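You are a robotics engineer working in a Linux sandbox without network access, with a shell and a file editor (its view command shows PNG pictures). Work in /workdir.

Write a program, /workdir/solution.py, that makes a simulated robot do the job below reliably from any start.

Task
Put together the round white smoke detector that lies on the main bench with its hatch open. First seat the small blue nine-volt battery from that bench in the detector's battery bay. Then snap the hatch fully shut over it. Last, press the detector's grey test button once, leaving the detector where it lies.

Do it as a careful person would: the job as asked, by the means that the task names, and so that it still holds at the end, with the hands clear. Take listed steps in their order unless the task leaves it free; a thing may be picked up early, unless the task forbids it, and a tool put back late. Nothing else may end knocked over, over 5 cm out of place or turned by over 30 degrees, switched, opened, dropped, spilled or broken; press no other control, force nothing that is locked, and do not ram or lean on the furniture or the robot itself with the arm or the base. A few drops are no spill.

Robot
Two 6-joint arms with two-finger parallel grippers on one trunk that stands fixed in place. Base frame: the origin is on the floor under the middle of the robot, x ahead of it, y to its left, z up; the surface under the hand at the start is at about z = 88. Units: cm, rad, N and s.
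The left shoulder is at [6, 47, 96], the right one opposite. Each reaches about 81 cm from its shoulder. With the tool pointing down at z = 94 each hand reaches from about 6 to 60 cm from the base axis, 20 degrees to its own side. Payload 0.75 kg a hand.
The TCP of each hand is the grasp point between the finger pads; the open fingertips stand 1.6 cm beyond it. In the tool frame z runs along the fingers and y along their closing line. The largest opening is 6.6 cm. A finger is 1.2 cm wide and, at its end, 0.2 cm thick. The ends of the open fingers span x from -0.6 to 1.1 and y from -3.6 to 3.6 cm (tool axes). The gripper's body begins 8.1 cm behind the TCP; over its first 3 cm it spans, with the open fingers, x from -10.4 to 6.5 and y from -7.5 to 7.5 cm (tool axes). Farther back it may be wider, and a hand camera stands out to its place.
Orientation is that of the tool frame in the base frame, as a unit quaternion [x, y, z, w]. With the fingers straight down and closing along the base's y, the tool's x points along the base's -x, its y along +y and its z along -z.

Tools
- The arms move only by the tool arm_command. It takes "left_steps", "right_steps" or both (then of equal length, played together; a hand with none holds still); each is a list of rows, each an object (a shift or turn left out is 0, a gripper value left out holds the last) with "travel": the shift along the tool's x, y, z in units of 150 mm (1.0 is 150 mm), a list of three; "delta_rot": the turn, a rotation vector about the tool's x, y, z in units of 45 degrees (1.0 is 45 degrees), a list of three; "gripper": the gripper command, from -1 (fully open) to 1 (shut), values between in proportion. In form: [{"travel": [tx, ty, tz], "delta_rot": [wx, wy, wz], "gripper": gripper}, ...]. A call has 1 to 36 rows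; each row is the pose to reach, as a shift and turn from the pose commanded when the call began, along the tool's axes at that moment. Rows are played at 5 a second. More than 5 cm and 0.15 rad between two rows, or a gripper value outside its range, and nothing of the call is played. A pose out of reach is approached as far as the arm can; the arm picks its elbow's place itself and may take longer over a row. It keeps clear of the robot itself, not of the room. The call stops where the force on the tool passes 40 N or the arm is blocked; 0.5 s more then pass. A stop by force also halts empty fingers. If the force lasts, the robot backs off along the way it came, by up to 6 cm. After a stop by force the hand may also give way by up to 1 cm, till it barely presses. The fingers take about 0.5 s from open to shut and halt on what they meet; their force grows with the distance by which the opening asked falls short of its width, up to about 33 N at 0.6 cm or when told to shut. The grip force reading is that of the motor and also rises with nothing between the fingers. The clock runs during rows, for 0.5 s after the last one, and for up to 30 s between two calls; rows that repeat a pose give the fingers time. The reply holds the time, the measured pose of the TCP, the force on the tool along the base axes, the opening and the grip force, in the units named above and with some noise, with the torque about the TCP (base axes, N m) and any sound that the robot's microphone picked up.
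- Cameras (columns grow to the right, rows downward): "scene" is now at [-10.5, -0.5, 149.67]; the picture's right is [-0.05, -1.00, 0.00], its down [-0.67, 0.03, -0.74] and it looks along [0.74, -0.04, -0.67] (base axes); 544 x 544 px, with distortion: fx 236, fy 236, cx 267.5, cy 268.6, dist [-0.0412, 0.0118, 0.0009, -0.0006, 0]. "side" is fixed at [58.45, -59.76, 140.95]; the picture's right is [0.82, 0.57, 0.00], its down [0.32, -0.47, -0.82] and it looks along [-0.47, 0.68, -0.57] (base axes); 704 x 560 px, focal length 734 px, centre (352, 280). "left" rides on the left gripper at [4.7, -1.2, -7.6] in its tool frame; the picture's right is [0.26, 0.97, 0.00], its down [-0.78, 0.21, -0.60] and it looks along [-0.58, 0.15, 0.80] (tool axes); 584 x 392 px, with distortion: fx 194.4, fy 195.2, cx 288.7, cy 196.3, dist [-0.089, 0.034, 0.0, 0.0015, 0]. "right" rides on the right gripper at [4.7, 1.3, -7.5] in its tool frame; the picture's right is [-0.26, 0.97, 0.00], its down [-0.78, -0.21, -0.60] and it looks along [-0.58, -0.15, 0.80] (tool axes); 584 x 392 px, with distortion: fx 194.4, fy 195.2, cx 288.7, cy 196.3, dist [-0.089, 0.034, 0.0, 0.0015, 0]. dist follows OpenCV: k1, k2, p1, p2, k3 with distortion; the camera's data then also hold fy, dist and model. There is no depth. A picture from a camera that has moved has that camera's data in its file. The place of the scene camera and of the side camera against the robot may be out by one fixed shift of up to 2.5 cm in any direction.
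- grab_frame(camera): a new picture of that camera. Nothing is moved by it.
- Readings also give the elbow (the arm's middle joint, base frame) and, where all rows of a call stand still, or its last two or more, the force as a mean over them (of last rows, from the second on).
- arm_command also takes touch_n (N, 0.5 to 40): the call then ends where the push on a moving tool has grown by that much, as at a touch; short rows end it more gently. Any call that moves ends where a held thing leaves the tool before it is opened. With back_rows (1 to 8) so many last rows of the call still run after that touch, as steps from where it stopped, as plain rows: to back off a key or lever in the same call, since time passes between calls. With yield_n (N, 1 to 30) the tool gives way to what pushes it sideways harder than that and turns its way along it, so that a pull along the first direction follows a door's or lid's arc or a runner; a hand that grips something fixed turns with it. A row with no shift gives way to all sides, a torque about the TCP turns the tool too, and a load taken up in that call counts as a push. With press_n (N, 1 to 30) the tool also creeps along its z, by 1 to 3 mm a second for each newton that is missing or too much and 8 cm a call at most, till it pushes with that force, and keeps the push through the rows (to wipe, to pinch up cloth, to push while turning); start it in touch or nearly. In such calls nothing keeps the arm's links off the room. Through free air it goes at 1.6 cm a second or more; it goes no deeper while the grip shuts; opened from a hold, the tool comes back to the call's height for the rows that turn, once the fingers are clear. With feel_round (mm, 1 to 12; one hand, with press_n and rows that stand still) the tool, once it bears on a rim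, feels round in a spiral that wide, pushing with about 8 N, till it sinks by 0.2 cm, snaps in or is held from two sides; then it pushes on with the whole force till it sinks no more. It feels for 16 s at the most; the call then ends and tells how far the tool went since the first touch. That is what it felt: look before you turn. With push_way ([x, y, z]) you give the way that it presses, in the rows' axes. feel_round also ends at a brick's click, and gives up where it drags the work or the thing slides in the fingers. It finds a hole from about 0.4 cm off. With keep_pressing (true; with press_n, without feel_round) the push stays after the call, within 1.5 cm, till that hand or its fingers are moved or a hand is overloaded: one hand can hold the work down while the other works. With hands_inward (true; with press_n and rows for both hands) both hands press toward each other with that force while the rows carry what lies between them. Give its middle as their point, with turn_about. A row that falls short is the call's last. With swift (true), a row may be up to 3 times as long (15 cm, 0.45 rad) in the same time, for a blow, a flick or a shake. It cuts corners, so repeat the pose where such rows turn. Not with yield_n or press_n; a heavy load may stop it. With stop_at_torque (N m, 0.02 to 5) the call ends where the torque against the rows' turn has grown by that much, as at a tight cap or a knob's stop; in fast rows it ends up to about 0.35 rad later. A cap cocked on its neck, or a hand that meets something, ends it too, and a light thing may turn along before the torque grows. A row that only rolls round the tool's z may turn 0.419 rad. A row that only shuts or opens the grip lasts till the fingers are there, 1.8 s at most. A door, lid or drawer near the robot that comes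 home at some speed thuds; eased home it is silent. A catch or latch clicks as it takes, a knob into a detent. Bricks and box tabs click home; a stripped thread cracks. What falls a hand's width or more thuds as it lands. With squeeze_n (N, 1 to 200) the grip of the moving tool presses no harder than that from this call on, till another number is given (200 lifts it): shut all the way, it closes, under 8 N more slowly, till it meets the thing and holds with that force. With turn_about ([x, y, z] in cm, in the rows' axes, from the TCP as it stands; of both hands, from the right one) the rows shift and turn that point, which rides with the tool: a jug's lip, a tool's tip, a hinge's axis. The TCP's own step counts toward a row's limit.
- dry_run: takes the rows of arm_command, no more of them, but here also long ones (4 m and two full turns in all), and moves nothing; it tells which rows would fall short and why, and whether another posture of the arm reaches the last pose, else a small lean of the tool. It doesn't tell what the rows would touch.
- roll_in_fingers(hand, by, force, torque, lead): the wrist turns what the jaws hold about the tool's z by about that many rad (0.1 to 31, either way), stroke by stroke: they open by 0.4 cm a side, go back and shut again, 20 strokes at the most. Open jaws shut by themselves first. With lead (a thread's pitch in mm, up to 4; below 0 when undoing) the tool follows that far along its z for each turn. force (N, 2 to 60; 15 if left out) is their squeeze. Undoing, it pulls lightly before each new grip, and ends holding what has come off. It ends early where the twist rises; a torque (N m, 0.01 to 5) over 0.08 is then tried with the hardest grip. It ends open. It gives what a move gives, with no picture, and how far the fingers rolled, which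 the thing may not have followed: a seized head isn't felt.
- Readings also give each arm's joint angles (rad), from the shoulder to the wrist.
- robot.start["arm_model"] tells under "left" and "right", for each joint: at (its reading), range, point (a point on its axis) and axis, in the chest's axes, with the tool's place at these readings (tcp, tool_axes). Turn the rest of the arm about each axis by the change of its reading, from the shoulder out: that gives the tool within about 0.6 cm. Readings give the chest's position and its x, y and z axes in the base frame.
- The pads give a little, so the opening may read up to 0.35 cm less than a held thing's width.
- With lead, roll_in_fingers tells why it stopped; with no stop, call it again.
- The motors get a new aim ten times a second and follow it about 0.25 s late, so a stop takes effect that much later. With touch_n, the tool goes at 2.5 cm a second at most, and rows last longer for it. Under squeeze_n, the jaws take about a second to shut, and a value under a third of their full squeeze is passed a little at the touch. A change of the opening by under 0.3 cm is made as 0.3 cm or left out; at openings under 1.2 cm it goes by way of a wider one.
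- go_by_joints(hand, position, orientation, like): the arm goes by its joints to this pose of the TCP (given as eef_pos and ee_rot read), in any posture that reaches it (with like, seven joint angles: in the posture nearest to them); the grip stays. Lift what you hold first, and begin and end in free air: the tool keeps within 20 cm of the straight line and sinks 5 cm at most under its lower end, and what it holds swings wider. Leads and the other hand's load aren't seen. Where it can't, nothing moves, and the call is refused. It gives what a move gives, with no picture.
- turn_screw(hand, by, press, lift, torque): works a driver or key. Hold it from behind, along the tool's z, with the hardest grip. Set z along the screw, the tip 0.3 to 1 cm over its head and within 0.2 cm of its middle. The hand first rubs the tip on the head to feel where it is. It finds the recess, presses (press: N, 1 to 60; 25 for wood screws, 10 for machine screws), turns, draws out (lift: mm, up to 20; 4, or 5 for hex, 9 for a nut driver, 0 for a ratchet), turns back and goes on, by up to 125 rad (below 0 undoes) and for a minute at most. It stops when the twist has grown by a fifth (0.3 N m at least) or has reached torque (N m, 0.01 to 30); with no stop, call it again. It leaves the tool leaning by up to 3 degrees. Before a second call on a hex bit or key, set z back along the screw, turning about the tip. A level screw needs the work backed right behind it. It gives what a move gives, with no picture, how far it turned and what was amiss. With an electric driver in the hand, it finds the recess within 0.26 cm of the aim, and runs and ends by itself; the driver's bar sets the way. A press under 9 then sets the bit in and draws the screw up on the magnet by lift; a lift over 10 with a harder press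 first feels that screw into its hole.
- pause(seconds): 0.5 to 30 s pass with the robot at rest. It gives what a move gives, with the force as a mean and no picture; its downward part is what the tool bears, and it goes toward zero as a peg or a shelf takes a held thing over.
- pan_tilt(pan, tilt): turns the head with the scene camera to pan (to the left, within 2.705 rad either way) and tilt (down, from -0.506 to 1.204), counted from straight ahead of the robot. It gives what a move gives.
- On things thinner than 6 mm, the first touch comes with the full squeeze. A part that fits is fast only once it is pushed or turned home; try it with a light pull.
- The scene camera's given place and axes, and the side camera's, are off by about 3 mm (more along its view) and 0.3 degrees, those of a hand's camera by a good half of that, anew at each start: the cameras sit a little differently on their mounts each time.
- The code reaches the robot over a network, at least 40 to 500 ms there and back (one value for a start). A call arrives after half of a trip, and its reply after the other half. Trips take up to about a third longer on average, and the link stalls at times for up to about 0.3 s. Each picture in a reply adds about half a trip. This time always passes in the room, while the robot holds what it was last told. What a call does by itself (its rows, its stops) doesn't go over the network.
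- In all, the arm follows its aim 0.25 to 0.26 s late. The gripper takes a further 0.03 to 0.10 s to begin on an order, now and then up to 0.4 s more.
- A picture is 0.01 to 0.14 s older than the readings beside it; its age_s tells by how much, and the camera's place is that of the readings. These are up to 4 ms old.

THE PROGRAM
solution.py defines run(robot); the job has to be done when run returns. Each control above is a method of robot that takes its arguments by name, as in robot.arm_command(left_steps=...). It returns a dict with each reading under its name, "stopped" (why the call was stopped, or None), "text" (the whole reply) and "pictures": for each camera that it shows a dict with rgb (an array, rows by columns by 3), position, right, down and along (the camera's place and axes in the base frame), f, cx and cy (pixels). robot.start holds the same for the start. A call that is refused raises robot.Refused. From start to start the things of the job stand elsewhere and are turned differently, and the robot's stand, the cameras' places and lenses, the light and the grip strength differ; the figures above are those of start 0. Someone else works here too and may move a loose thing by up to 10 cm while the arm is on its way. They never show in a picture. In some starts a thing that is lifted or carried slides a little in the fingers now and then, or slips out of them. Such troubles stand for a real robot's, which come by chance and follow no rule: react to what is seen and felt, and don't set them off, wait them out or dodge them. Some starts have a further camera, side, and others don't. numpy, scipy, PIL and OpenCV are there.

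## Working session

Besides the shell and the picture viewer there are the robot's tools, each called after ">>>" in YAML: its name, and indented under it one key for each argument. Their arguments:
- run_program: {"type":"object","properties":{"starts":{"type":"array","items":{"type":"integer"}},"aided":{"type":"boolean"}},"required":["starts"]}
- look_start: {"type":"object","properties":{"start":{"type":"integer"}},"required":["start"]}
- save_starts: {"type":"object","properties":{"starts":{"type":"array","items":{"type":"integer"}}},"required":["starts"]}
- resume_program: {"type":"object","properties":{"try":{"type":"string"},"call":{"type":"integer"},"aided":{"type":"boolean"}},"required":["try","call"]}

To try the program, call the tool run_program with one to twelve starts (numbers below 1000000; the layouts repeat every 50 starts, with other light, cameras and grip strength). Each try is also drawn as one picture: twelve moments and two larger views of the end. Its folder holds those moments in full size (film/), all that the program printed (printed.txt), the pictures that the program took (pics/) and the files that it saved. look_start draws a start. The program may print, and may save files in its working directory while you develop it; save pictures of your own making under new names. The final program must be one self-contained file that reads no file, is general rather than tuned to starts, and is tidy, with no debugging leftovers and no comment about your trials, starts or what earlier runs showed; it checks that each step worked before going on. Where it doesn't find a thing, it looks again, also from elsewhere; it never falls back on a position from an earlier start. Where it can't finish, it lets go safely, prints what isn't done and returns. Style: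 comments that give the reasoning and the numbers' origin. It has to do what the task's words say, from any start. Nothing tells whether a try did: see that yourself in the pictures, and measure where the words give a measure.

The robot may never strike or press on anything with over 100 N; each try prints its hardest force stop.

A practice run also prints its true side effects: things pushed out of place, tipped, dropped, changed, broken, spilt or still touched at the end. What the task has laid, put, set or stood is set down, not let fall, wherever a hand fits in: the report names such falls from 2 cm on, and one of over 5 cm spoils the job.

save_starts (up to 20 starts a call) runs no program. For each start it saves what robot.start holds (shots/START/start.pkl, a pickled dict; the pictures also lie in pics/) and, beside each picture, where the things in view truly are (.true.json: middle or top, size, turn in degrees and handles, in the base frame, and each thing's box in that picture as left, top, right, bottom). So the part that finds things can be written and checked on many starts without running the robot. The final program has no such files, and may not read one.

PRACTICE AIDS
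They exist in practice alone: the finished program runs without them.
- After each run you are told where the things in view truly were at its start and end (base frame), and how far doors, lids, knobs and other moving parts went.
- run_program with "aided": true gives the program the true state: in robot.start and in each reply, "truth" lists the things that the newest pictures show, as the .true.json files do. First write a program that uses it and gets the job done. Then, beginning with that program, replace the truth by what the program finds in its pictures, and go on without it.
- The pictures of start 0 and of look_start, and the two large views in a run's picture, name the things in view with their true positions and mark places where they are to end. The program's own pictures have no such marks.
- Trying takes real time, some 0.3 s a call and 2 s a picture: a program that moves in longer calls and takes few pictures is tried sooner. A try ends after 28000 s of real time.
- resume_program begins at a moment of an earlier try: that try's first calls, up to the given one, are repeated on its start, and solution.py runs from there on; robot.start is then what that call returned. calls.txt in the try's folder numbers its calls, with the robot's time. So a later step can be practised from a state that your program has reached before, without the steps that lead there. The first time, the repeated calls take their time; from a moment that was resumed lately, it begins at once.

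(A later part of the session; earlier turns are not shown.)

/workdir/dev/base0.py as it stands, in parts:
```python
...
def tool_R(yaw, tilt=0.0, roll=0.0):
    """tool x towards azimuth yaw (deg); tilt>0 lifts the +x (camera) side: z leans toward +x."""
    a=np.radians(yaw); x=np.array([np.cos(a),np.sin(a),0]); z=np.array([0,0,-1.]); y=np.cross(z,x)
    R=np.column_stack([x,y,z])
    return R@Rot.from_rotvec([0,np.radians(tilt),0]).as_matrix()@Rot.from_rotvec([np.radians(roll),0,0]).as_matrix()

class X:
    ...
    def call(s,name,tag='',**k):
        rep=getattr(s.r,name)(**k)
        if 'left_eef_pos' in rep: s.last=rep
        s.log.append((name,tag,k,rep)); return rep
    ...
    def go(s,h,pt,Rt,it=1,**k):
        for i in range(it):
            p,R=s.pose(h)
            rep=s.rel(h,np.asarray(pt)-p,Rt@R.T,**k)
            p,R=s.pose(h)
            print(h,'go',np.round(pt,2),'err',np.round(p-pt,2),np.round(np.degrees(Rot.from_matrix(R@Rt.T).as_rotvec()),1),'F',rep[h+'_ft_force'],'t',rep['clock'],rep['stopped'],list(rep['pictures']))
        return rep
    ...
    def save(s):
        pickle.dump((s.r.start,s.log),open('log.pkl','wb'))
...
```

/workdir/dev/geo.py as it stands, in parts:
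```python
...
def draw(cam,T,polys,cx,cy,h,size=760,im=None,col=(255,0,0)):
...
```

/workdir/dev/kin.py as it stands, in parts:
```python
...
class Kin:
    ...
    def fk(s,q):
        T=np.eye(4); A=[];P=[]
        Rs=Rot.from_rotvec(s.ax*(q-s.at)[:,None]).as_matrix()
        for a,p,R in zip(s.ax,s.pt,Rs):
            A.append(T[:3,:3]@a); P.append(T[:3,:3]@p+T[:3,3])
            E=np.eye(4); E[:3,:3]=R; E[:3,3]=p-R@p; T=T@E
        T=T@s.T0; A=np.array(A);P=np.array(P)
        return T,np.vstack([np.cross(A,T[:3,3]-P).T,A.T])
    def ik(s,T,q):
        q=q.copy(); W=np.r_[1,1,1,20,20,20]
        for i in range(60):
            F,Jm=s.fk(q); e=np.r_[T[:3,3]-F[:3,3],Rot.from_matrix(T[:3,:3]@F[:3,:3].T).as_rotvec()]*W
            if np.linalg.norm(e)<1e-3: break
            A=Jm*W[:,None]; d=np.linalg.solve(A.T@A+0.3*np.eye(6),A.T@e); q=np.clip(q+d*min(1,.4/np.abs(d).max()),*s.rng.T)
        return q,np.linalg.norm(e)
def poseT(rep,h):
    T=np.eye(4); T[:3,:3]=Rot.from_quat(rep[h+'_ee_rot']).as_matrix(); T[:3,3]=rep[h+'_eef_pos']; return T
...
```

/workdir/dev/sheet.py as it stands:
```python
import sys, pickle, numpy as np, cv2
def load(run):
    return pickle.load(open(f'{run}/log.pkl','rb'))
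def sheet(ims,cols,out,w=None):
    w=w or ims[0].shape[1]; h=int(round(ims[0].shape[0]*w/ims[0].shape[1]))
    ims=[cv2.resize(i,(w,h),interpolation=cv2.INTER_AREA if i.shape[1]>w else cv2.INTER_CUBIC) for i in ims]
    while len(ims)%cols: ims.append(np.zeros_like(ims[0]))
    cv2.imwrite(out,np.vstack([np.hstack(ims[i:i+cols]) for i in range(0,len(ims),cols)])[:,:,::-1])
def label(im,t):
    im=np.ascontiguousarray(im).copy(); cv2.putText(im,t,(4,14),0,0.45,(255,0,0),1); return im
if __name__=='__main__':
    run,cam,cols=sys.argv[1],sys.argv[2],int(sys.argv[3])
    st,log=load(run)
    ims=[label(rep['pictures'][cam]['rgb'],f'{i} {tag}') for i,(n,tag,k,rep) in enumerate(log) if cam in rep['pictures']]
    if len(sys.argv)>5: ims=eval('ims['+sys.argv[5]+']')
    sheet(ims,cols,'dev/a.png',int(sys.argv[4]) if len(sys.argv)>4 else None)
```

>>> run_program:
  starts: [2,3,7]

```text
start 2: the program ran to its end; ended at 65 s after 53 calls; force stops 0; side effects: none; picture: runs/005_start2/film.png
truly, at the start (base frame, cm): nine-volt battery middle [46.6, -29.9, 88.8], turned 50.0 degrees; detector battery bay top [38.0, -0.1, 89.2], turned -90.0 degrees; battery hatch middle [41.1, 0.0, 94.8], turned to 105.0 degrees (shut 0.0, open 105.0); detector test button middle [43.0, 1.0, 92.2], slid to -0.0 (shut 0.0, open 0.4); smoke detector middle [40.0, 0.0, 89.8], turned -90.0 degrees; marked drawer front middle [64.0, 2.0, 90.1], turned -90.0 degrees; filled trim board middle [60.0, -30.0, 88.9], turned -88.0 degrees
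truly, at the end (base frame, cm): nine-volt battery middle [46.6, -29.9, 88.8], turned 50.0 degrees; detector battery bay top [38.0, -0.1, 89.2], turned -90.0 degrees; battery hatch middle [41.1, 0.0, 94.8], turned to 105.0 degrees (shut 0.0, open 105.0); detector test button middle [43.0, 1.0, 92.2], slid to -0.0 (shut 0.0, open 0.4); battery contact springs middle [38.0, -2.5, 90.2], slid to -0.0 (shut 0.0, open 0.5); smoke detector middle [40.0, 0.0, 89.8], turned -90.0 degrees; filled trim board middle [60.0, -30.0, 88.9], turned -88.0 degrees; marked drawer front middle [64.0, 2.0, 90.1], turned -90.0 degrees; mitred return piece middle [57.0, -50.0, 88.9], turned -90.0 degrees; mitred return piece middle [57.0, -57.5, 88.9], turned -85.0 degrees
truly, parts that move: battery hatch turns from 0 (shut) to 105 (open) degrees: 105 at the start, 105 to 105 on the way, 105 at the end; detector test button slides from 0 (shut) to 4 (open) mm: -0 at the start, -0 to -0 on the way, -0 at the end; battery contact springs slides from 0 (shut) to 5 (open) mm: -0 at the start, -0 to -0 on the way, -0 at the end
right go [ 32 -22 100] err [ 0.05  0.13 -0.46] [-0.6  0.7  0. ] F [10.7, 11.7, 3.5] t 2.4 None []
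left go [ 36  22 104] err [ 0.3  -0.18 -0.64] [ 0.2  1.1 -0.7] F [14.9, -11.0, 5.5] t 4.9 None []
left go [ 36  16 104] err [ 0.03  0.2  -0.13] [0.5 0.1 0.3] F [15.3, -10.9, 5.0] t 6.9 None []

start 3: the program ran to its end; ended at 70 s after 53 calls; force stops 0; side effects: none; picture: runs/005_start3/film.png
truly, at the start (base frame, cm): nine-volt battery middle [41.9, -18.9, 88.8], turned 9.0 degrees; detector battery bay top [38.0, 4.9, 89.2], turned -90.0 degrees; battery hatch middle [41.1, 5.0, 94.8], turned to 105.0 degrees (shut 0.0, open 105.0); detector test button middle [43.0, 6.0, 92.2], slid to -0.0 (shut 0.0, open 0.4); battery contact springs middle [38.0, 2.5, 90.2], slid to -0.0 (shut 0.0, open 0.5); smoke detector middle [40.0, 5.0, 89.8], turned -90.0 degrees; filled trim board middle [60.0, -25.0, 88.9], turned -88.0 degrees; marked drawer front middle [64.0, 7.0, 90.1], turned -90.0 degrees
truly, at the end (base frame, cm): nine-volt battery middle [41.9, -18.9, 88.8], turned 9.0 degrees; detector battery bay top [38.0, 4.9, 89.2], turned -90.0 degrees; battery hatch middle [41.1, 5.0, 94.8], turned to 105.0 degrees (shut 0.0, open 105.0); detector test button middle [43.0, 6.0, 92.2], slid to -0.0 (shut 0.0, open 0.4); smoke detector middle [40.0, 5.0, 89.8], turned -90.0 degrees; battery contact springs middle [38.0, 2.5, 90.2], slid to -0.0 (shut 0.0, open 0.5); filled trim board middle [60.0, -25.0, 88.9], turned -88.0 degrees; marked drawer front middle [64.0, 7.0, 90.1], turned -90.0 degrees; mitred return piece middle [57.0, -45.0, 88.9], turned -90.0 degrees; mitred return piece middle [57.0, -52.5, 88.9], turned -85.0 degrees; freshly filled sample board middle [35.0, -63.0, 88.9], turned -93.0 degrees; hinge plate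 middle [75.0, -28.0, 88.4], turned -80.0 degrees
truly, parts that move: battery hatch turns from 0 (shut) to 105 (open) degrees: 105 at the start, 105 to 105 on the way, 105 at the end; detector test button slides from 0 (shut) to 4 (open) mm: -0 at the start, -0 to -0 on the way, -0 at the end; battery contact springs slides from 0 (shut) to 5 (open) mm: -0 at the start, -0 to -0 on the way, -0 at the end
right go [ 32 -22 100] err [ 0.04  0.22 -0.45] [-0.7  0.9  0. ] F [12.0, 11.9, 2.8] t 2.2 None []
left go [ 36  22 104] err [-0.03 -0.1  -0.36] [ 0.4  0.3 -0.3] F [10.1, -7.4, 5.8] t 4.5 None []
left go [ 36  16 104] err [ 0.35  0.11 -0.42] [0.4 0.8 0.1] F [14.1, -10.6, 4.5] t 6.5 None []

start 7: the program ran to its end; ended at 64 s after 53 calls; force stops 0; side effects: none; picture: runs/005_start7/film.png
truly, at the start (base frame, cm): nine-volt battery middle [46.9, -12.6, 88.8], turned 93.0 degrees; detector battery bay top [43.0, 4.9, 89.2], turned -90.0 degrees; battery hatch middle [46.1, 5.0, 94.8], turned to 105.0 degrees (shut 0.0, open 105.0); detector test button middle [48.0, 6.0, 92.2], slid to -0.0 (shut 0.0, open 0.4); battery contact springs middle [43.0, 2.5, 90.2], slid to -0.0 (shut 0.0, open 0.5); smoke detector middle [45.0, 5.0, 89.8], turned -90.0 degrees; filled trim board middle [65.0, -25.0, 88.9], turned -88.0 degrees
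truly, at the end (base frame, cm): nine-volt battery middle [46.9, -12.6, 88.8], turned 93.0 degrees; detector battery bay top [43.0, 4.9, 89.2], turned -90.0 degrees; battery hatch middle [46.1, 5.0, 94.8], turned to 105.0 degrees (shut 0.0, open 105.0); detector test button middle [48.0, 6.0, 92.2], slid to -0.0 (shut 0.0, open 0.4); smoke detector middle [45.0, 5.0, 89.8], turned -90.0 degrees; battery contact springs middle [43.0, 2.5, 90.2], slid to -0.0 (shut 0.0, open 0.5); filled trim board middle [65.0, -25.0, 88.9], turned -88.0 degrees; marked drawer front middle [69.0, 7.0, 90.1], turned -90.0 degrees; mitred return piece middle [62.0, -45.0, 88.9], turned -90.0 degrees; freshly filled sample board middle [40.0, -63.0, 88.9], turned -93.0 degrees; mitred return piece middle [62.0, -52.5, 88.9], turned -85.0 degrees
truly, parts that move: battery hatch turns from 0 (shut) to 105 (open) degrees: 105 at the start, 105 to 105 on the way, 105 at the end; detector test button slides from 0 (shut) to 4 (open) mm: -0 at the start, -0 to -0 on the way, -0 at the end; battery contact springs slides from 0 (shut) to 5 (open) mm: -0 at the start, -0 to -0 on the way, -0 at the end
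right go [ 32 -22 100] err [-0.04  0.19 -0.44] [-0.8  0.8 -0.1] F [13.3, 13.4, 3.5] t 2.2 None []
left go [ 36  22 104] err [ 0.2   0.03 -0.49] [ 0.4  1.2 -0.4] F [14.1, -10.2, 5.6] t 4.3 None []
left go [ 36  16 104] err [ 0.14  0.06 -0.13] [ 0.3 -0.4 -0.2] F [14.5, -11.1, 4.7] t 6.3 None []
```

```bash
cd /workdir; python3 - <<'E'
import sys; sys.path.insert(0,'dev')
from sheet import *; from kin import *
from scipy.optimize import least_squares
np.set_printoptions(precision=2,suppress=True,linewidth=200)
for run in ('runs/005_start2','runs/005_start3','runs/005_start7'):
  st,log=load(run)
  for h in ('left','right'):
    K=Kin(st,h); QC=[];Q=[];TAU=[]
    for n,tag,k,rep in log[3:]:
        q=np.array(rep[h+'_joint angles'])[J]; M=poseT(rep,h); q2,_=K.ik(M,q); F,Jm=K.fk(q)
        Jm[:3]+=np.cross(Jm[3:].T,-20*F[:3,2]).T
        TAU.append(Jm.T@np.r_[np.array(rep[h+'_ft_force'])/100,rep[h+'_ft_torque']]); Q.append(q); QC.append(tag)
    QC=np.array(QC)*1e3;Q=np.array(Q)*1e3;TAU=np.array(TAU); s=''
    for j in range(6):
        def r(v): return (np.clip(Q[:-1,j],QC[1:,j]+v[0]-v[1],QC[1:,j]+v[0]+v[1])-Q[1:,j])
        o=least_squares(r,[np.mean(Q[:,j]-QC[:,j]),[3,20,8,3,6,3][j]*.8])
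        a,b=np.polyfit(TAU[:,j],(QC-Q)[:,j]+o.x[0],1)
        s+=' | b %4.1f r %.1f c %4.1f t0 %5.2f r %.1f'%(o.x[1],o.fun.std(),a,-b/a,np.std((QC-Q)[:,j]-a*TAU[:,j]))
    print(h[0],s)
    if run.endswith('2') and h=='left':
        for i in range(1,22): print(np.round(QC[i]).astype(int),np.round(Q[i]-Q.mean(0)).astype(int),TAU[i])
E
```

```text
l  | b  1.6 r 1.6 c -4.4 t0  0.02 r 1.8 | b 18.3 r 1.2 c -6.7 t0  0.75 r 2.9 | b  8.0 r 2.2 c -3.6 t0  0.03 r 3.9 | b  1.2 r 1.9 c -4.9 t0 -0.10 r 2.1 | b  3.7 r 2.8 c -6.8 t0  0.08 r 3.5 | b  0.6 r 2.9 c  0.3 t0 -0.15 r 2.9
[  5  36 -12   0   2  -1] [ 4 32 -9 -3  4 -2] [-0.35 -0.52  0.77  0.09 -0.47  0.02]
[  3  60 -20  -1  -9  -2] [ 2 46 -9 -1 -1 -6] [ 0.08 -2.01  1.   -0.06  0.48 -0.  ]
[ -2  36 -10  -4  -9   5] [ 1 46 -9 -6 -1  8] [ 0.08  0.93  0.45 -0.08  0.13 -0.01]
[  5  59  -8  -8 -18   9] [  4  48  -7 -10 -10  10] [-0.31 -2.02  0.02  0.03 -0.34 -0.02]
[  5  20  -4  -4 -15   9] [  4  44  -5  -6 -10   8] [-0.17  3.68 -1.48  0.06  0.01  0.01]
[ -2  23  -5  -9 -10   9] [ -5  44  -5  -6 -10   0] [ 0.26  3.23 -1.23 -0.05  0.05  0.02]
[  0  -1   8  -9 -10   9] [-5 24  4 -6 -5  0] [ 0.15  3.39 -1.65  0.07 -0.44  0.02]
[ -6  31  16  -5 -18   9] [-5 24 14 -3 -7  6] [ 0.33 -1.03 -1.61 -0.09  0.47 -0.03]
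[ -9 -11  24   1  -7   9] [-8 11 17 -3  2 10] [ 0.29  3.38 -1.5   0.02 -0.19  0.06]
[ -9 -60  24   4   3   5] [ -8 -38  19   2  13   6] [ 0.26  3.44 -1.4  -0.03  0.45 -0.01]
[ -9 -46  24   9  -7   5] [ -8 -38  21   4   4   6] [-0.23  0.5  -0.08 -0.06 -0.09  0.01]
[ -3 -54  24   2  -2   9] [ -3 -38  21  -1   4  10] [-0.14  2.37 -0.76  0.06 -0.17 -0.01]
[  2 -15  24  -2   6   5] [  2 -27  23  -3   6   2] [-0.04 -1.6  -0.99 -0.1  -0.44 -0.  ]
[  7 -59  24  -7   2   2] [  6 -39  28  -5   7   0] [-0.19  3.1  -1.64  0.08  0.32  0.08]
[  9 -60  20  -9  -5   1] [  9 -39  28 -10   4   2] [-0.27  3.5   0.65  0.06  0.46  0.04]
[  3 -47  15  -6   0   0] [  6 -39  28 -10   4  -4] [ 0.21  1.72  0.9  -0.07  0.44 -0.02]
[  9 -33  24  -8   1  -5] [  6 -41  28  -6   4 -12] [ 0.1  -0.49 -1.68 -0.04 -0.05  0.03]
[  9 -59  14  -9  -6  -1] [  8 -41  24 -13   4   2] [-0.07  3.02  2.03  0.09 -0.09 -0.02]
[  9 -60   9  -9  -1  -2] [  9 -41  14 -13   9   2] [-0.14  3.04  1.93  0.1  -0.31  0.03]
[  9 -26  18  -9  -3  -4] [  6 -41  17 -10   7  -8] [-0.23 -1.53 -1.47  0.08  0.29  0.01]
[  3 -56  10  -9  -8  -2] [  4 -41  17 -10  -5  -2] [ 0.23  2.64  0.19 -0.   -0.04  0.03]
r  | b  2.5 r 1.3 c -4.1 t0 -0.05 r 2.0 | b 15.0 r 2.1 c -6.7 t0  0.73 r 3.0 | b  5.7 r 2.5 c -2.4 t0 -0.17 r 3.5 | b  2.0 r 1.6 c -10.8 t0 -0.05 r 2.1 | b  3.5 r 3.2 c -6.2 t0 -0.15 r 3.6 | b  1.5 r 2.6 c -6.4 t0 -0.03 r 2.8
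l  | b  1.8 r 0.9 c -4.2 t0 -0.02 r 1.5 | b 17.8 r 1.3 c -6.7 t0  0.73 r 3.2 | b  5.4 r 2.4 c -3.1 t0  0.26 r 2.8 | b  2.4 r 1.7 c -8.5 t0 -0.06 r 2.4 | b  3.7 r 2.5 c -7.2 t0 -0.02 r 3.0 | b  1.8 r 2.6 c -18.2 t0 -0.00 r 2.9
r  | b  2.2 r 1.1 c -4.2 t0 -0.01 r 1.7 | b 16.9 r 1.3 c -6.6 t0  0.78 r 2.3 | b  6.6 r 1.7 c -3.3 t0  0.18 r 2.4 | b  2.0 r 1.7 c -11.8 t0 -0.01 r 2.0 | b  2.5 r 2.2 c -6.5 t0 -0.01 r 2.5 | b  1.7 r 2.3 c -6.8 t0  0.05 r 2.7
l  | b  2.0 r 1.4 c -3.2 t0  0.15 r 1.9 | b 16.1 r 1.5 c -6.7 t0  0.66 r 2.6 | b  6.1 r 2.2 c -2.9 t0 -0.13 r 3.0 | b  1.5 r 1.7 c -4.9 t0 -0.03 r 2.0 | b  3.7 r 2.8 c -8.4 t0 -0.08 r 3.3 | b  4.2 r 2.4 c -20.6 t0 -0.03 r 3.7
r  | b  1.8 r 1.3 c -2.6 t0  0.06 r 2.0 | b 17.9 r 2.0 c -6.9 t0  0.69 r 3.2 | b  8.4 r 1.9 c -3.4 t0  0.12 r 3.3 | b  1.8 r 1.6 c -5.7 t0 -0.00 r 2.2 | b  3.7 r 2.7 c -5.5 t0  0.05 r 3.6 | b  2.6 r 2.6 c -24.5 t0 -0.01 r 3.2
```

```bash
cd /workdir; cat dev/base0.py dev/kin.py - > solution.py <<'E'

def row(D): return {'travel':(D[:3,3]/15).tolist(),'delta_rot':(Rot.from_matrix(D[:3,:3]).as_rotvec()/(np.pi/4)).tolist()}
def run(robot):
    x=X(robot); rng=np.random.default_rng(1); inv=np.linalg.inv
    B=np.array([2,17,7,2,4,2.5])*1e-3
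    try:
        x.go('right',[32,-22,100],tool_R(180),1)
        x.go('left',[36,22,104],tool_R(225,10),1)
        x.go('left',[36,16,104],tool_R(270,20),1)
        h='left'; K=Kin(robot.start,h)
        def Q(): return K.ik(poseT(x.last,h),np.array(x.last[h+'_joint angles'])[J])[0]
        for mode in ('B','C','D'):
            E=[]
            e=B*np.array([0,-1,1,0,-1,0])
            for rep in range(3):
                for i in range(9):
                    q=Q(); M=poseT(x.last,h); T=M.copy()
                    if i==0: T[:3,3]=[36,16,104]; T[:3,:3]=tool_R(270,20)
                    else: T[:3,3]+=np.r_[rng.normal(0,.1,2),-.4 if i%2 else 0]
                    q1,_=K.ik(T,q); dq=q1-q
                    want=np.where(np.abs(dq)>.0007,B*np.sign(dq),e if mode=='B' else 0)
                    C0=inv(K.fk(q+e)[0])
                    rows=[row(C0@K.fk(q+dq*f+want)[0]) for f in ((.5,1,1) if i==0 else (1,1))]; qc=q1+want
                    if mode=='D': rows+=rows[-1:]*2
                    if mode!='B': rows.append(row(C0@T)); qc=q1
                    x.call('arm_command',left_steps=rows)
                    e=np.clip(qc-Q(),-B,B)
                    M=poseT(x.last,h)
                    if i: E.append(np.r_[M[:3,3]-T[:3,3],(Q()-q1)*1e3*np.sign(dq)])
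            E=np.array(E); np.set_printoptions(precision=2,suppress=True,linewidth=200)
            print(mode,'mean',E.mean(0),'rms',np.sqrt((E**2).mean(0)),'max',np.abs(E[:,:3]).max(0))
    finally:
        x.save()
E
```

```text
(no output)
```

>>> run_program:
  starts: [2,7]
  aided: true

```text
start 2: the program ran to its end; ended at 109 s after 84 calls; force stops 0; side effects: none; picture: runs/006_start2/film.png
truly, at the start (base frame, cm): nine-volt battery middle [46.6, -29.9, 88.8], turned 50.0 degrees; detector battery bay top [38.0, -0.1, 89.2], turned -90.0 degrees; battery hatch middle [41.1, 0.0, 94.8], turned to 105.0 degrees (shut 0.0, open 105.0); detector test button middle [43.0, 1.0, 92.2], slid to -0.0 (shut 0.0, open 0.4); smoke detector middle [40.0, 0.0, 89.8], turned -90.0 degrees; marked drawer front middle [64.0, 2.0, 90.1], turned -90.0 degrees; filled trim board middle [60.0, -30.0, 88.9], turned -88.0 degrees
truly, at the end (base frame, cm): nine-volt battery middle [46.6, -29.9, 88.8], turned 50.0 degrees; detector battery bay top [38.0, -0.1, 89.2], turned -90.0 degrees; battery hatch middle [41.1, 0.0, 94.8], turned to 105.0 degrees (shut 0.0, open 105.0); detector test button middle [43.0, 1.0, 92.2], slid to -0.0 (shut 0.0, open 0.4); smoke detector middle [40.0, 0.0, 89.8], turned -90.0 degrees; battery contact springs middle [38.0, -2.5, 90.2], slid to -0.0 (shut 0.0, open 0.5); filled trim board middle [60.0, -30.0, 88.9], turned -88.0 degrees; marked drawer front middle [64.0, 2.0, 90.1], turned -90.0 degrees; mitred return piece middle [57.0, -50.0, 88.9], turned -90.0 degrees; mitred return piece middle [57.0, -57.5, 88.9], turned -85.0 degrees
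truly, parts that move: battery hatch turns from 0 (shut) to 105 (open) degrees: 105 at the start, 105 to 105 on the way, 105 at the end; detector test button slides from 0 (shut) to 4 (open) mm: -0 at the start, -0 to -0 on the way, -0 at the end; battery contact springs slides from 0 (shut) to 5 (open) mm: -0 at the start, -0 to -0 on the way, -0 at the end
right go [ 32 -22 100] err [ 0.05  0.13 -0.47] [-0.6  0.7  0. ] F [10.7, 11.7, 3.5] t 2.4 None []
left go [ 36  22 104] err [ 0.28 -0.21 -0.59] [ 0.2  1.3 -0.3] F [15.0, -11.1, 5.6] t 5.0 None []
left go [ 36  16 104] err [-0.04  0.22 -0.16] [ 0.2 -0.4 -0. ] F [15.2, -10.8, 4.9] t 6.9 None []
B mean [-0.01 -0.02 -0.02 -0.43 -0.09  0.52  0.49  1.19  0.17] rms [0.06 0.05 0.11 1.08 1.9  3.88 2.13 4.15 2.09] max [0.17 0.12 0.27]
C mean [ 0.08 -0.04 -0.28 -0.01  6.55  0.01  0.58 -0.18  1.52] rms [ 0.1   0.09  0.38  1.5  10.59  4.33  1.62  2.41  2.9 ] max [0.21 0.26 0.91]
D mean [ 0.08 -0.04 -0.22 -0.43  3.93 -1.58 -0.82 -0.88  0.37] rms [0.1  0.06 0.34 1.23 9.51 4.08 2.34 2.82 3.15] max [0.2  0.17 0.71]

start 7: the program ran to its end; ended at 108 s after 84 calls; force stops 0; side effects: none; picture: runs/006_start7/film.png
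truly, at the start (base frame, cm): nine-volt battery middle [46.9, -12.6, 88.8], turned 93.0 degrees; detector battery bay top [43.0, 4.9, 89.2], turned -90.0 degrees; battery hatch middle [46.1, 5.0, 94.8], turned to 105.0 degrees (shut 0.0, open 105.0); detector test button middle [48.0, 6.0, 92.2], slid to -0.0 (shut 0.0, open 0.4); battery contact springs middle [43.0, 2.5, 90.2], slid to -0.0 (shut 0.0, open 0.5); smoke detector middle [45.0, 5.0, 89.8], turned -90.0 degrees; filled trim board middle [65.0, -25.0, 88.9], turned -88.0 degrees
truly, at the end (base frame, cm): nine-volt battery middle [46.9, -12.6, 88.8], turned 93.0 degrees; detector battery bay top [43.0, 4.9, 89.2], turned -90.0 degrees; battery hatch middle [46.1, 5.0, 94.8], turned to 105.0 degrees (shut 0.0, open 105.0); detector test button middle [48.0, 6.0, 92.2], slid to -0.0 (shut 0.0, open 0.4); smoke detector middle [45.0, 5.0, 89.8], turned -90.0 degrees; battery contact springs middle [43.0, 2.5, 90.2], slid to -0.0 (shut 0.0, open 0.5); filled trim board middle [65.0, -25.0, 88.9], turned -88.0 degrees; marked drawer front middle [69.0, 7.0, 90.1], turned -90.0 degrees; mitred return piece middle [62.0, -45.0, 88.9], turned -90.0 degrees; freshly filled sample board middle [40.0, -63.0, 88.9], turned -93.0 degrees; mitred return piece middle [62.0, -52.5, 88.9], turned -85.0 degrees
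truly, parts that move: battery hatch turns from 0 (shut) to 105 (open) degrees: 105 at the start, 105 to 105 on the way, 105 at the end; detector test button slides from 0 (shut) to 4 (open) mm: -0 at the start, -0 to -0 on the way, -0 at the end; battery contact springs slides from 0 (shut) to 5 (open) mm: -0 at the start, -0 to -0 on the way, -0 at the end
right go [ 32 -22 100] err [-0.08  0.15 -0.4 ] [-0.6  0.8 -0.1] F [13.2, 13.3, 3.6] t 2.2 None []
left go [ 36  22 104] err [ 0.17 -0.03 -0.5 ] [ 0.5  1.  -0.5] F [14.0, -10.3, 5.6] t 4.4 None []
left go [ 36  16 104] err [ 0.07  0.   -0.14] [ 0.2 -0.2  0.3] F [15.1, -9.0, 4.9] t 6.4 None []
B mean [-0.01 -0.01 -0.05 -0.43  0.3  -0.4  -0.32  0.21 -1.25] rms [0.06 0.06 0.16 1.43 3.51 4.32 1.99 4.15 3.05] max [0.14 0.13 0.35]
C mean [ 0.09 -0.07 -0.33 -0.47  8.24 -1.58 -0.27  0.6  -0.95] rms [ 0.11  0.11  0.43  1.57 12.2   4.55  2.48  4.05  2.49] max [0.25 0.37 1.03]
D mean [ 0.05 -0.03 -0.24 -0.19  3.66 -0.56 -0.33  0.44 -0.81] rms [0.08 0.06 0.35 1.32 8.68 2.65 1.43 2.89 2.59] max [0.16 0.14 0.61]
```

```bash
cd /workdir; python3 - <<'E'
import sys; sys.path.insert(0,'dev')
from sheet import *; from geo import *; from kin import poseT
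ims=[]
for s in range(12):
    d=pickle.load(open(f'shots/{s}/start.pkl','rb')); cam=Cam(d['pictures']['left']); Ttc=inv(poseT(d,'left'))@cam.T
    F=[[(-.1,k*3.4,1.6),(1.1,k*3.4,1.6)] for k in (1,-1)]
    ims.append(np.hstack([draw(cam,inv(Ttc),F,222,142,16,200,col=(0,255,0)),draw(cam,inv(Ttc),F,352,175,16,200,col=(0,255,0))]))
sheet(ims,4,'dev/a.png')
E
```

```text
(no output)
```

View /workdir/dev/a.png

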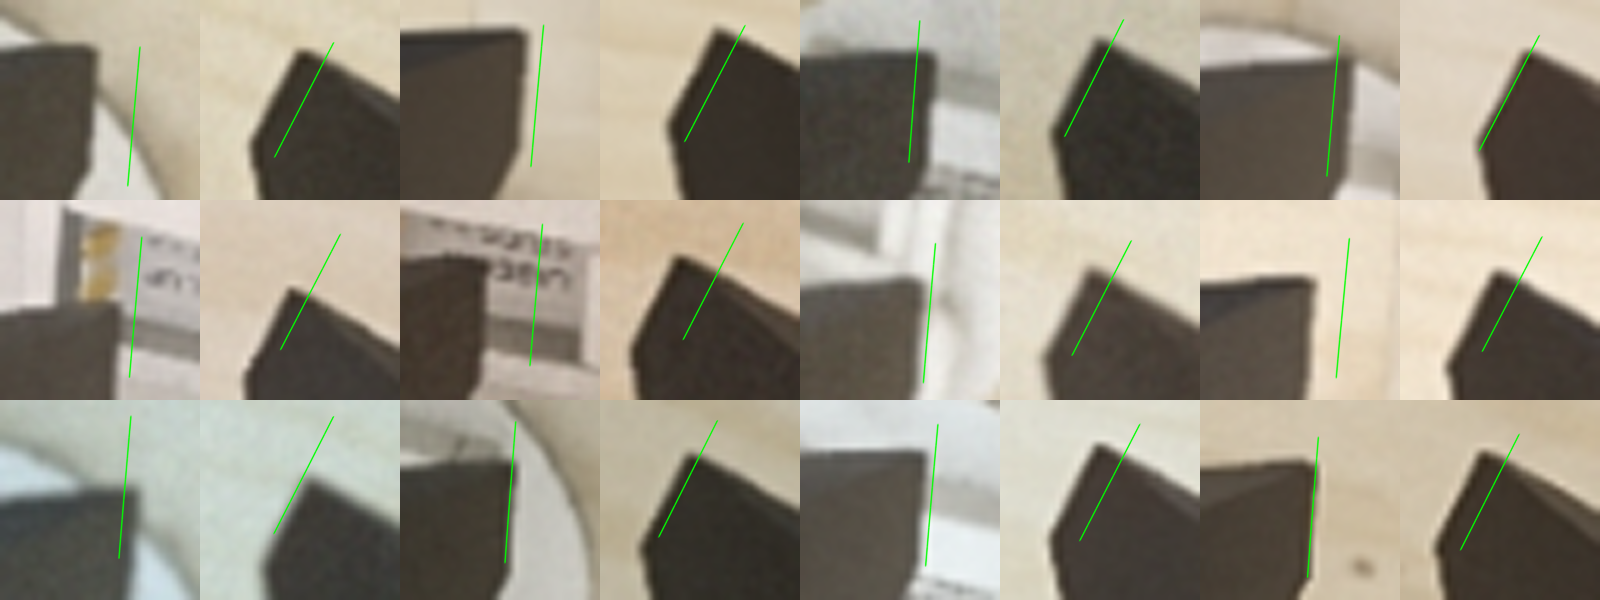

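```bash
cd /workdir; mkdir -p src; cat > src/10_geometry.py <<'E'
import cv2
import numpy as np
from scipy.spatial.transform import Rotation as Rot

inv = np.linalg.inv
norm = np.linalg.norm
UP = np.array([0.0, 0.0, 1.0])


class Trouble(Exception):
    """A step did not work out; the text says what was seen or felt."""


# ---------------------------------------------------------------------------
# Poses are 4 x 4 matrices, in cm.
# ---------------------------------------------------------------------------

def pose(position=(0, 0, 0), rotvec=(0, 0, 0)):
    T = np.eye(4)
    T[:3, :3] = Rot.from_rotvec(rotvec).as_matrix()
    T[:3, 3] = position
    return T


def flat(x, y, z, yaw=0.0):
    """A level pose."""
    return pose((x, y, z), (0, 0, yaw))


def shifted(T, by):
    return pose(by) @ T


def apply(T, points):
    return np.asarray(points, float) @ T[:3, :3].T + T[:3, 3]


def rotvec_of(T):
    return Rot.from_matrix(T[:3, :3]).as_rotvec()


def yaw_of(T):
    return np.arctan2(T[1, 0], T[0, 0])


def lean_of(T):
    """Degrees between a pose's z and the vertical."""
    return np.degrees(np.arccos(np.clip(T[2, 2], -1, 1)))


def levelled(T, z):
    return flat(T[0, 3], T[1, 3], z, yaw_of(T))


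def unit(v):
    return v / np.maximum(norm(v, axis=-1, keepdims=True), 1e-9)


def wrapped(angle):
    return (angle + np.pi) % (2 * np.pi) - np.pi

E
cat > src/30_arm.py <<'E'

# ---------------------------------------------------------------------------
# The arms
# ---------------------------------------------------------------------------

OPEN = 6.6                            # largest finger opening
TIP = np.array([0.5, 0.0, 1.6])       # middle of the fingertips' end edges, tool frame
JOINTS = [0, 1, 3, 4, 5, 6]           # the third of the seven readings is no joint
WRIST = 20.0                          # from the TCP back to the wrist's centre

# Friction makes a joint stand still till its command is this far ahead (rad), and the
# servos yield this much to a torque (rad per N m); both from sweeps of each joint.
PLAY = np.array([2.0, 17.0, 7.0, 2.0, 4.0, 2.5]) * 1e-3
YIELD = np.array([4.0, 6.7, 3.2, 0.0, 7.0, 0.0]) * 1e-3
IDLE_TORQUE = np.array([0.0, 0.73, 0.0, 0.0, 0.0, 0.0])


def pointing(tip, yaw, tilt=0.0, roll=0.0):
    """The tool's pose with its fingertips at tip and its x (the camera's side) towards yaw.

    With tilt the fingers lean towards that side, which lengthens the reach that way
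    and brings the camera over the fingertips; roll leans them across it.
    """
    T = flat(*tip, yaw) @ pose(rotvec=(np.pi, 0, 0))
    return T @ pose(rotvec=(0, tilt, 0)) @ pose(rotvec=(roll, 0, 0)) @ pose(-TIP)


class Arm:
    """Kinematics and moves of one arm. Poses are 'as read' from the motors."""

    def __init__(self, link, name):
        self.link, self.name = link, name
        start = link.reading
        model = start['arm_model'][name]
        chest = np.eye(4)
        chest[:3, :3] = np.transpose(start['chest axes'])
        chest[:3, 3] = start['chest position']
        self.zero = np.array(model['at'])[JOINTS]
        self.limits = np.array(model['range'])[JOINTS].T
        self.points = apply(chest, np.array(model['point'])[JOINTS])
        self.axes = unit(np.array(model['axis'])[JOINTS] @ chest[:3, :3].T)
        self.tool = chest @ pose(model['tcp'], Rot.from_matrix(np.transpose(model['tool_axes'])).as_rotvec())
        self.shoulder = self.points[1]
        self.length = norm(self.points[2] - self.shoulder) + norm(self.points[4] - self.points[2])
        self.lead = np.zeros(6)       # how far each joint's command is ahead of the joint

    def get(self, key):
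        return self.link.reading[f'{self.name}_{key}']

    def pose(self):
        return pose(self.get('eef_pos'), Rot.from_quat(self.get('ee_rot')).as_rotvec())

    def joints(self):
        # The tool's pose is read more finely than the joint angles are.
        return self.solve(self.pose(), np.array(self.get('joint angles'))[JOINTS])

    def forward(self, q):
        """The tool's pose and the Jacobian at joint angles q."""
        T, axes, points = np.eye(4), [], []
        turns = Rot.from_rotvec(self.axes * (q - self.zero)[:, None]).as_matrix()
        for axis, point, R in zip(self.axes, self.points, turns):
            axes.append(T[:3, :3] @ axis)
            points.append(apply(T, point))
            link = np.eye(4)
            link[:3, :3], link[:3, 3] = R, point - R @ point
            T = T @ link
        T = T @ self.tool
        return T, np.vstack([np.cross(axes, T[:3, 3] - points).T, np.transpose(axes)])

    def solve(self, T, q):
        """Joint angles near q that bring the tool to T, or as near as they can."""
        weight = np.array([1, 1, 1, WRIST, WRIST, WRIST])
        for _ in range(40):
            at, jacobian = self.forward(q)
            error = np.r_[T[:3, 3] - at[:3, 3], rotvec_of(T @ inv(at))] * weight
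            if norm(error) < 2e-3:
                break
            A = jacobian * weight[:, None]
            step = np.linalg.solve(A.T @ A + 0.3 * np.eye(6), A.T @ error)
            q = q + step * min(1.0, 0.5 / np.abs(step).max())
            q[:5] = np.clip(q[:5], *self.limits[:, :5])
        return q

    def posture(self, T):
        """The elbow-up joint angles for T, with the wrist's roll inside its range."""
        q = self.solve(T, self.zero)
        q[5] = wrapped(q[5])
        return q

    def slack(self, T):
        """How many cm the arm could still stretch at T."""
        return self.length - norm(T[:3, 3] - WRIST * T[:3, 2] - self.shoulder)

    def feel_lead(self):
        """Each joint's lead from the force reading, which is that of the motors' torques."""
        T, jacobian = self.forward(self.joints())
        jacobian[:3] += np.cross(jacobian[3:].T, -WRIST * T[:3, 2]).T
        torque = jacobian.T @ np.r_[np.array(self.get('ft_force')) / 100, self.get('ft_torque')]
        return (IDLE_TORQUE - torque) * YIELD

    def line(self, target, speed):
        """Joint angles, row by row, along a straight line of the TCP to target."""
        here, q0 = self.pose(), self.joints()
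        near = norm(rotvec_of(inv(here) @ target)) < 0.5
        q1 = self.solve(target, q0) if near else self.posture(target)
        q1[5] = np.clip(q1[5], *self.limits[:, 5])
        end = self.forward(q1)[0][:3, 3]
        # Five rows a second, of which none may turn by more than 0.15 rad.
        turn = abs((q1 - q0)[5]) + np.abs(q1 - q0)[[0, 3]].sum() + abs((q1 - q0)[[1, 2, 4]].sum())
        count = int(np.ceil(max(norm(end - here[:3, 3]) * 5 / speed, turn / 0.11, 1)))
        path = [q0]
        for s in np.arange(1, count + 1) / count:
            q = q0 + s * (q1 - q0)
            T = self.forward(q)[0]
            T[:3, 3] = here[:3, 3] + s * (end - here[:3, 3])
            path.append(self.solve(T, q))
        return path

    def follow(self, path, gap=None, **options):
        """Play a joint path, with each command leading its joint by the joint's play."""
        for first in range(0, len(path) - 1, 34):
            part = path[first:first + 35]
            origin = inv(self.forward(self.joints() + self.lead)[0])
            lead, rows = self.lead, []
            for before, q in zip(part, part[1:]):
                lead = np.where(np.abs(q - before) > 5e-4, PLAY * np.sign(q - before), lead)
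                rows.append(self.row(origin @ self.forward(q + lead)[0], gap))
            reply = self.link.call('arm_command', **{f'{self.name}_steps': rows + rows[-1:]}, **options)
            if reply['stopped'] or any('out of reach' in key for key in reply):
                self.lead = self.feel_lead()
                break
            self.lead = np.clip(part[-1] + lead - self.joints(), -PLAY, PLAY)
        return reply

    @staticmethod
    def row(step, gap=None):
        row = {'travel': (step[:3, 3] / 15).tolist(),
               'delta_rot': (rotvec_of(step) / (np.pi / 4)).tolist()}
        if gap is not None:
            row['gripper'] = float(np.clip(1 - 2 * gap / OPEN, -1, 1))
        return row

    def move(self, target, speed=12.0, gap=None, **options):
        return self.follow(self.line(target, speed), gap, **options)

    def shift(self, by, speed=6.0, **options):
        return self.move(shifted(self.pose(), by), speed, **options)

    def grip(self, gap, **options):
        rows = [self.row(np.eye(4), gap)] * 3
        return self.link.call('arm_command', **{f'{self.name}_steps': rows}, **options)


class Link:
    """The robot, with its latest readings."""

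    def __init__(self, robot):
        self.robot, self.reading = robot, robot.start

    def call(self, name, **arguments):
        reply = getattr(self.robot, name)(**arguments)
        if 'clock' in reply:
            self.reading = reply
        return reply

E
cat > dev/logger.py <<'E'

import pickle
class Logged:
    def __init__(s, robot):
        s.r=robot; s.start=robot.start; s.Refused=robot.Refused; s.log=[]; s.tag=''
    def __getattr__(s,name):
        def f(**k):
            rep=getattr(s.r,name)(**k); s.log.append((name,s.tag,k,rep))
            extra={a:b for a,b in rep.items() if not a.startswith(('left_','right_','chest','head')) and a not in ('text','clock','truth','pictures','taken') and 'joints allow' not in a and b}
            if extra: print('   #%d'%len(s.log),extra)
            return rep
        return f
    def save(s): pickle.dump((s.start,s.log),open('log.pkl','wb'))
def truth(rep): return {x['name']:x for x in rep['truth']}
np.set_printoptions(precision=2,suppress=True,linewidth=200)
E
cat src/10_geometry.py src/30_arm.py dev/logger.py - > solution.py <<'E'

def run(robot):
    rb=Logged(robot); L=Link(rb); A={h:Arm(L,h) for h in ('left','right')}; l,r=A['left'],A['right']; D=np.radians
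    T=truth(robot.start)
    def pic(c,tag=''):
        rb.tag=tag; rep=L.call('grab_frame',camera=c); rb.tag=''; T.update(truth(rep))
        b=T['nine-volt battery']; d=T['smoke detector']
        print('#%d'%len(rb.log),tag,'bat',b['centre'],b['yaw'],b['tilt'],'det',d['centre'],d['yaw'],'hatch',T['battery hatch']['now'],'spr',T['battery contact springs']['now'],'tip',apply(l.pose(),TIP),'F',l.get('ft_force'),'gap',l.get('finger_gap'),r.get('finger_gap'))
        return np.array(b['centre']),D(b['yaw'])
    try:
        b=np.array(T['nine-volt battery']['centre']); y=D(T['nine-volt battery']['yaw']); det=np.array(T['smoke detector']['centre'])
        l.move(pointing((26,30,106),np.pi))
        g=y if np.cos(y-np.pi)>-.3 else y+np.pi
        r.move(pointing(b+[0,0,11],g)); b,y=pic('right','high')
        r.move(pointing(b+[0,0,5],g),gap=5); pic('right','mid')
        r.move(pointing(b+[0,0,2],g),6); pic('right','low')
        r.move(pointing(b+[0,0,-.1],g),4); pic('right','at')
        r.grip(0); pic('right','shut')
        r.shift([0,0,2]); pic('right','lifted')
        s=np.r_[det[:2]+[-8,-10],b[2]]; g2=g-y+D(-65)
        r.move(pointing(s+[0,0,2],g2)); pic('right','carried')
        r.move(pointing(s+[0,0,-.1],g2),3); r.grip(4.5); r.shift([0,0,12]); b,y=pic('right','put')
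        r.move(pointing((26,-32,106),np.pi))
        t=D(20)
        l.move(pointing(b+[0,0,12],y,t)); pic('left','high')
        l.move(pointing(b+[0,0,4],y,t),gap=4.5); pic('left','mid')
        l.move(pointing(b+[0,0,1.5],y,t),5); pic('left','low')
        l.move(pointing(b+[0,0,.2],y,t),3); pic('left','at'); pic('side')
        l.grip(0); pic('left','shut')
        l.shift([0,0,4.8]); b,y=pic('left','lifted')
        bay=np.array(T['detector battery bay']['top'])+[0,-.3,0]
        def to(p,tag,speed=4):
            b,y=pic('left',tag)
            l.move(flat(*p,D(-90))@inv(flat(*b,y))@l.pose(),speed)
        to(bay+[-2.5,0,4.4],'a',8); to(bay+[-1,0,4.2],'b'); to(bay+[0,0,4],'c'); to(bay+[0,0,3.6],'d'); to(bay+[0,0,3.5],'e'); pic('side')
        to(bay+[0,0,3.1],'f'); to(bay+[0,0,2.8],'g'); to(bay+[0,0,2.5],'h'); pic('left','i'); pic('side')
        l.grip(3.3); pic('left','released'); l.shift([0,0,3]); pic('left','up')
        l.grip(0); pic('left','shut')
        l.move(pointing(bay+[0,-1,4],D(-90),t)); pic('left','over')
        for i in range(9):
            l.shift([0,0,-.4],3); pic('left','push')
        l.shift([0,0,4]); l.grip(3.3); pic('left','after')
    finally:
        rb.save()
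E
```

```text
(no output)
```

>>> run_program:
  starts: [14]
  aided: true

```text
start 14: the program ran to its end; ended at 115 s after 81 calls; force stops 0; side effects: none; picture: runs/007_start14/film.png
truly, at the start (base frame, cm): nine-volt battery middle [34.3, -13.9, 88.8], turned -110.0 degrees; detector battery bay top [38.0, 9.9, 89.2], turned -90.0 degrees; battery hatch middle [41.1, 10.0, 94.8], turned to 105.0 degrees (shut 0.0, open 105.0); detector test button middle [43.0, 11.0, 92.2], slid to -0.0 (shut 0.0, open 0.4); battery contact springs middle [38.0, 7.5, 90.2], slid to -0.0 (shut 0.0, open 0.5); smoke detector middle [40.0, 10.0, 89.8], turned -90.0 degrees; filled trim board middle [60.0, -20.0, 88.9], turned -88.0 degrees; marked drawer front middle [64.0, 12.0, 90.1], turned -90.0 degrees
truly, at the end (base frame, cm): nine-volt battery middle [38.4, 9.2, 92.1], turned -96.0 degrees; detector battery bay top [38.7, 10.1, 89.2], turned -97.0 degrees; battery hatch middle [41.8, 9.8, 94.8], turned to 105.0 degrees (shut 0.0, open 105.0); smoke detector middle [40.7, 10.0, 89.8], turned -97.0 degrees; marked drawer front middle [64.0, 12.0, 90.1], turned -90.0 degrees; freshly filled sample board middle [35.0, -58.0, 88.9], turned -93.0 degrees; mitred return piece middle [57.0, -40.0, 88.9], turned -90.0 degrees; filled trim board middle [60.0, -20.0, 88.9], turned -88.0 degrees; mitred return piece middle [57.0, -47.5, 88.9], turned -85.0 degrees
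truly, parts that move: battery hatch turns from 0 (shut) to 105 (open) degrees: 105 at the start, 105 to 105 on the way, 105 at the end; detector test button slides from 0 (shut) to 4 (open) mm: -0 at the start, -0 to -0 on the way, -0 at the end; battery contact springs slides from 0 (shut) to 5 (open) mm: -0 at the start, -0 to -0 on the way, -0 at the end
.3, -3.0, 5.7] gap 2.5 4.49
#49 h bat [38.1, 9.5, 92.2] -90.0 2 det [40.4, 10.0, 89.8] -93.0 hatch 105.0 spr -0.0 tip [38.02  9.73 91.92] F [7.7, -7.8, 14.6] gap 2.5 4.49
#51 i bat [38.1, 9.4, 92.2] -89.0 2 det [40.4, 10.0, 89.8] -93.0 hatch 105.0 spr -0.0 tip [38.06  9.69 91.91] F [7.8, -6.8, 18.0] gap 2.5 4.49
#52  bat [38.1, 9.4, 92.2] -89.0 2 det [40.4, 10.0, 89.8] -93.0 hatch 105.0 spr -0.0 tip [38.06  9.69 91.91] F [7.8, -6.8, 18.0] gap 2.5 4.49
#54 released bat [38.4, 9.6, 92.2] -90.0 6 det [41.2, 10.1, 89.8] -97.0 hatch 105.0 spr -0.0 tip [38.06  9.67 91.92] F [0.4, -0.2, 0.7] gap 3.29 4.49
#56 up bat [38.2, 9.6, 92.2] -87.0 6 det [41.2, 10.1, 89.8] -97.0 hatch 105.0 spr -0.0 tip [37.87  9.92 93.88] F [-2.7, 1.8, -10.0] gap 3.29 4.49
#58 shut bat [38.2, 9.6, 92.2] -87.0 6 det [41.2, 10.1, 89.8] -97.0 hatch 105.0 spr -0.0 tip [38.06  9.99 94.04] F [5.4, -4.6, -4.9] gap 0.0 4.49
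#60 over bat [38.2, 9.6, 92.2] -87.0 6 det [41.2, 10.1, 89.8] -97.0 hatch 105.0 spr -0.0 tip [37.91  8.73 93.42] F [-12.4, 12.9, -0.7] gap 0.0 4.49
#62 push bat [38.3, 9.5, 92.2] -87.0 6 det [41.2, 10.1, 89.8] -97.0 hatch 105.0 spr -0.0 tip [37.93  8.51 93.39] F [3.1, -1.4, 9.8] gap 0.0 4.49
#64 push bat [38.4, 9.3, 92.2] -88.0 6 det [41.2, 10.0, 89.8] -97.0 hatch 105.0 spr -0.0 tip [38.05  8.35 93.35] F [3.9, -2.2, 14.8] gap 0.0 4.49
#66 push bat [38.5, 9.1, 92.2] -88.0 6 det [41.3, 9.8, 89.8] -97.0 hatch 105.0 spr -0.0 tip [38.15  8.16 93.34] F [5.3, -3.6, 17.0] gap 0.0 4.49
#68 push bat [38.5, 9.0, 92.2] -89.0 6 det [41.3, 9.7, 89.8] -97.0 hatch 105.0 spr -0.0 tip [38.22  8.05 93.34] F [8.3, -5.0, 21.7] gap 0.0 4.49
#70 push bat [38.6, 9.0, 92.1] -90.0 6 det [41.3, 9.7, 89.8] -97.0 hatch 105.0 spr -0.0 tip [38.28  8.03 93.34] F [8.6, -4.0, 23.1] gap 0.0 4.49
#72 push bat [38.7, 8.9, 92.1] -90.0 6 det [41.3, 9.7, 89.8] -97.0 hatch 105.0 spr -0.0 tip [38.37  7.94 93.33] F [8.6, -4.0, 28.4] gap 0.0 4.49
#74 push bat [38.8, 8.9, 92.1] -92.0 5 det [41.3, 9.6, 89.8] -96.0 hatch 105.0 spr -0.0 tip [38.46  7.89 93.32] F [9.1, -3.3, 30.8] gap 0.0 4.49
#76 push bat [38.9, 8.8, 92.1] -94.0 5 det [41.3, 9.6, 89.8] -96.0 hatch 105.0 spr -0.0 tip [38.56  7.85 93.32] F [7.6, -1.7, 31.9] gap 0.0 4.49
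#78 push bat [39.0, 8.7, 92.1] -95.0 5 det [41.3, 9.6, 89.8] -96.0 hatch 105.0 spr -0.0 tip [38.66  7.75 93.31] F [10.7, -3.9, 35.4] gap 0.0 4.49
#81 after bat [38.4, 9.2, 92.1] -96.0 6 det [40.7, 10.0, 89.8] -97.0 hatch 105.0 spr -0.0 tip [37.88  8.21 94.39] F [-5.5, 7.2, -5.7] gap 3.3 4.49
```

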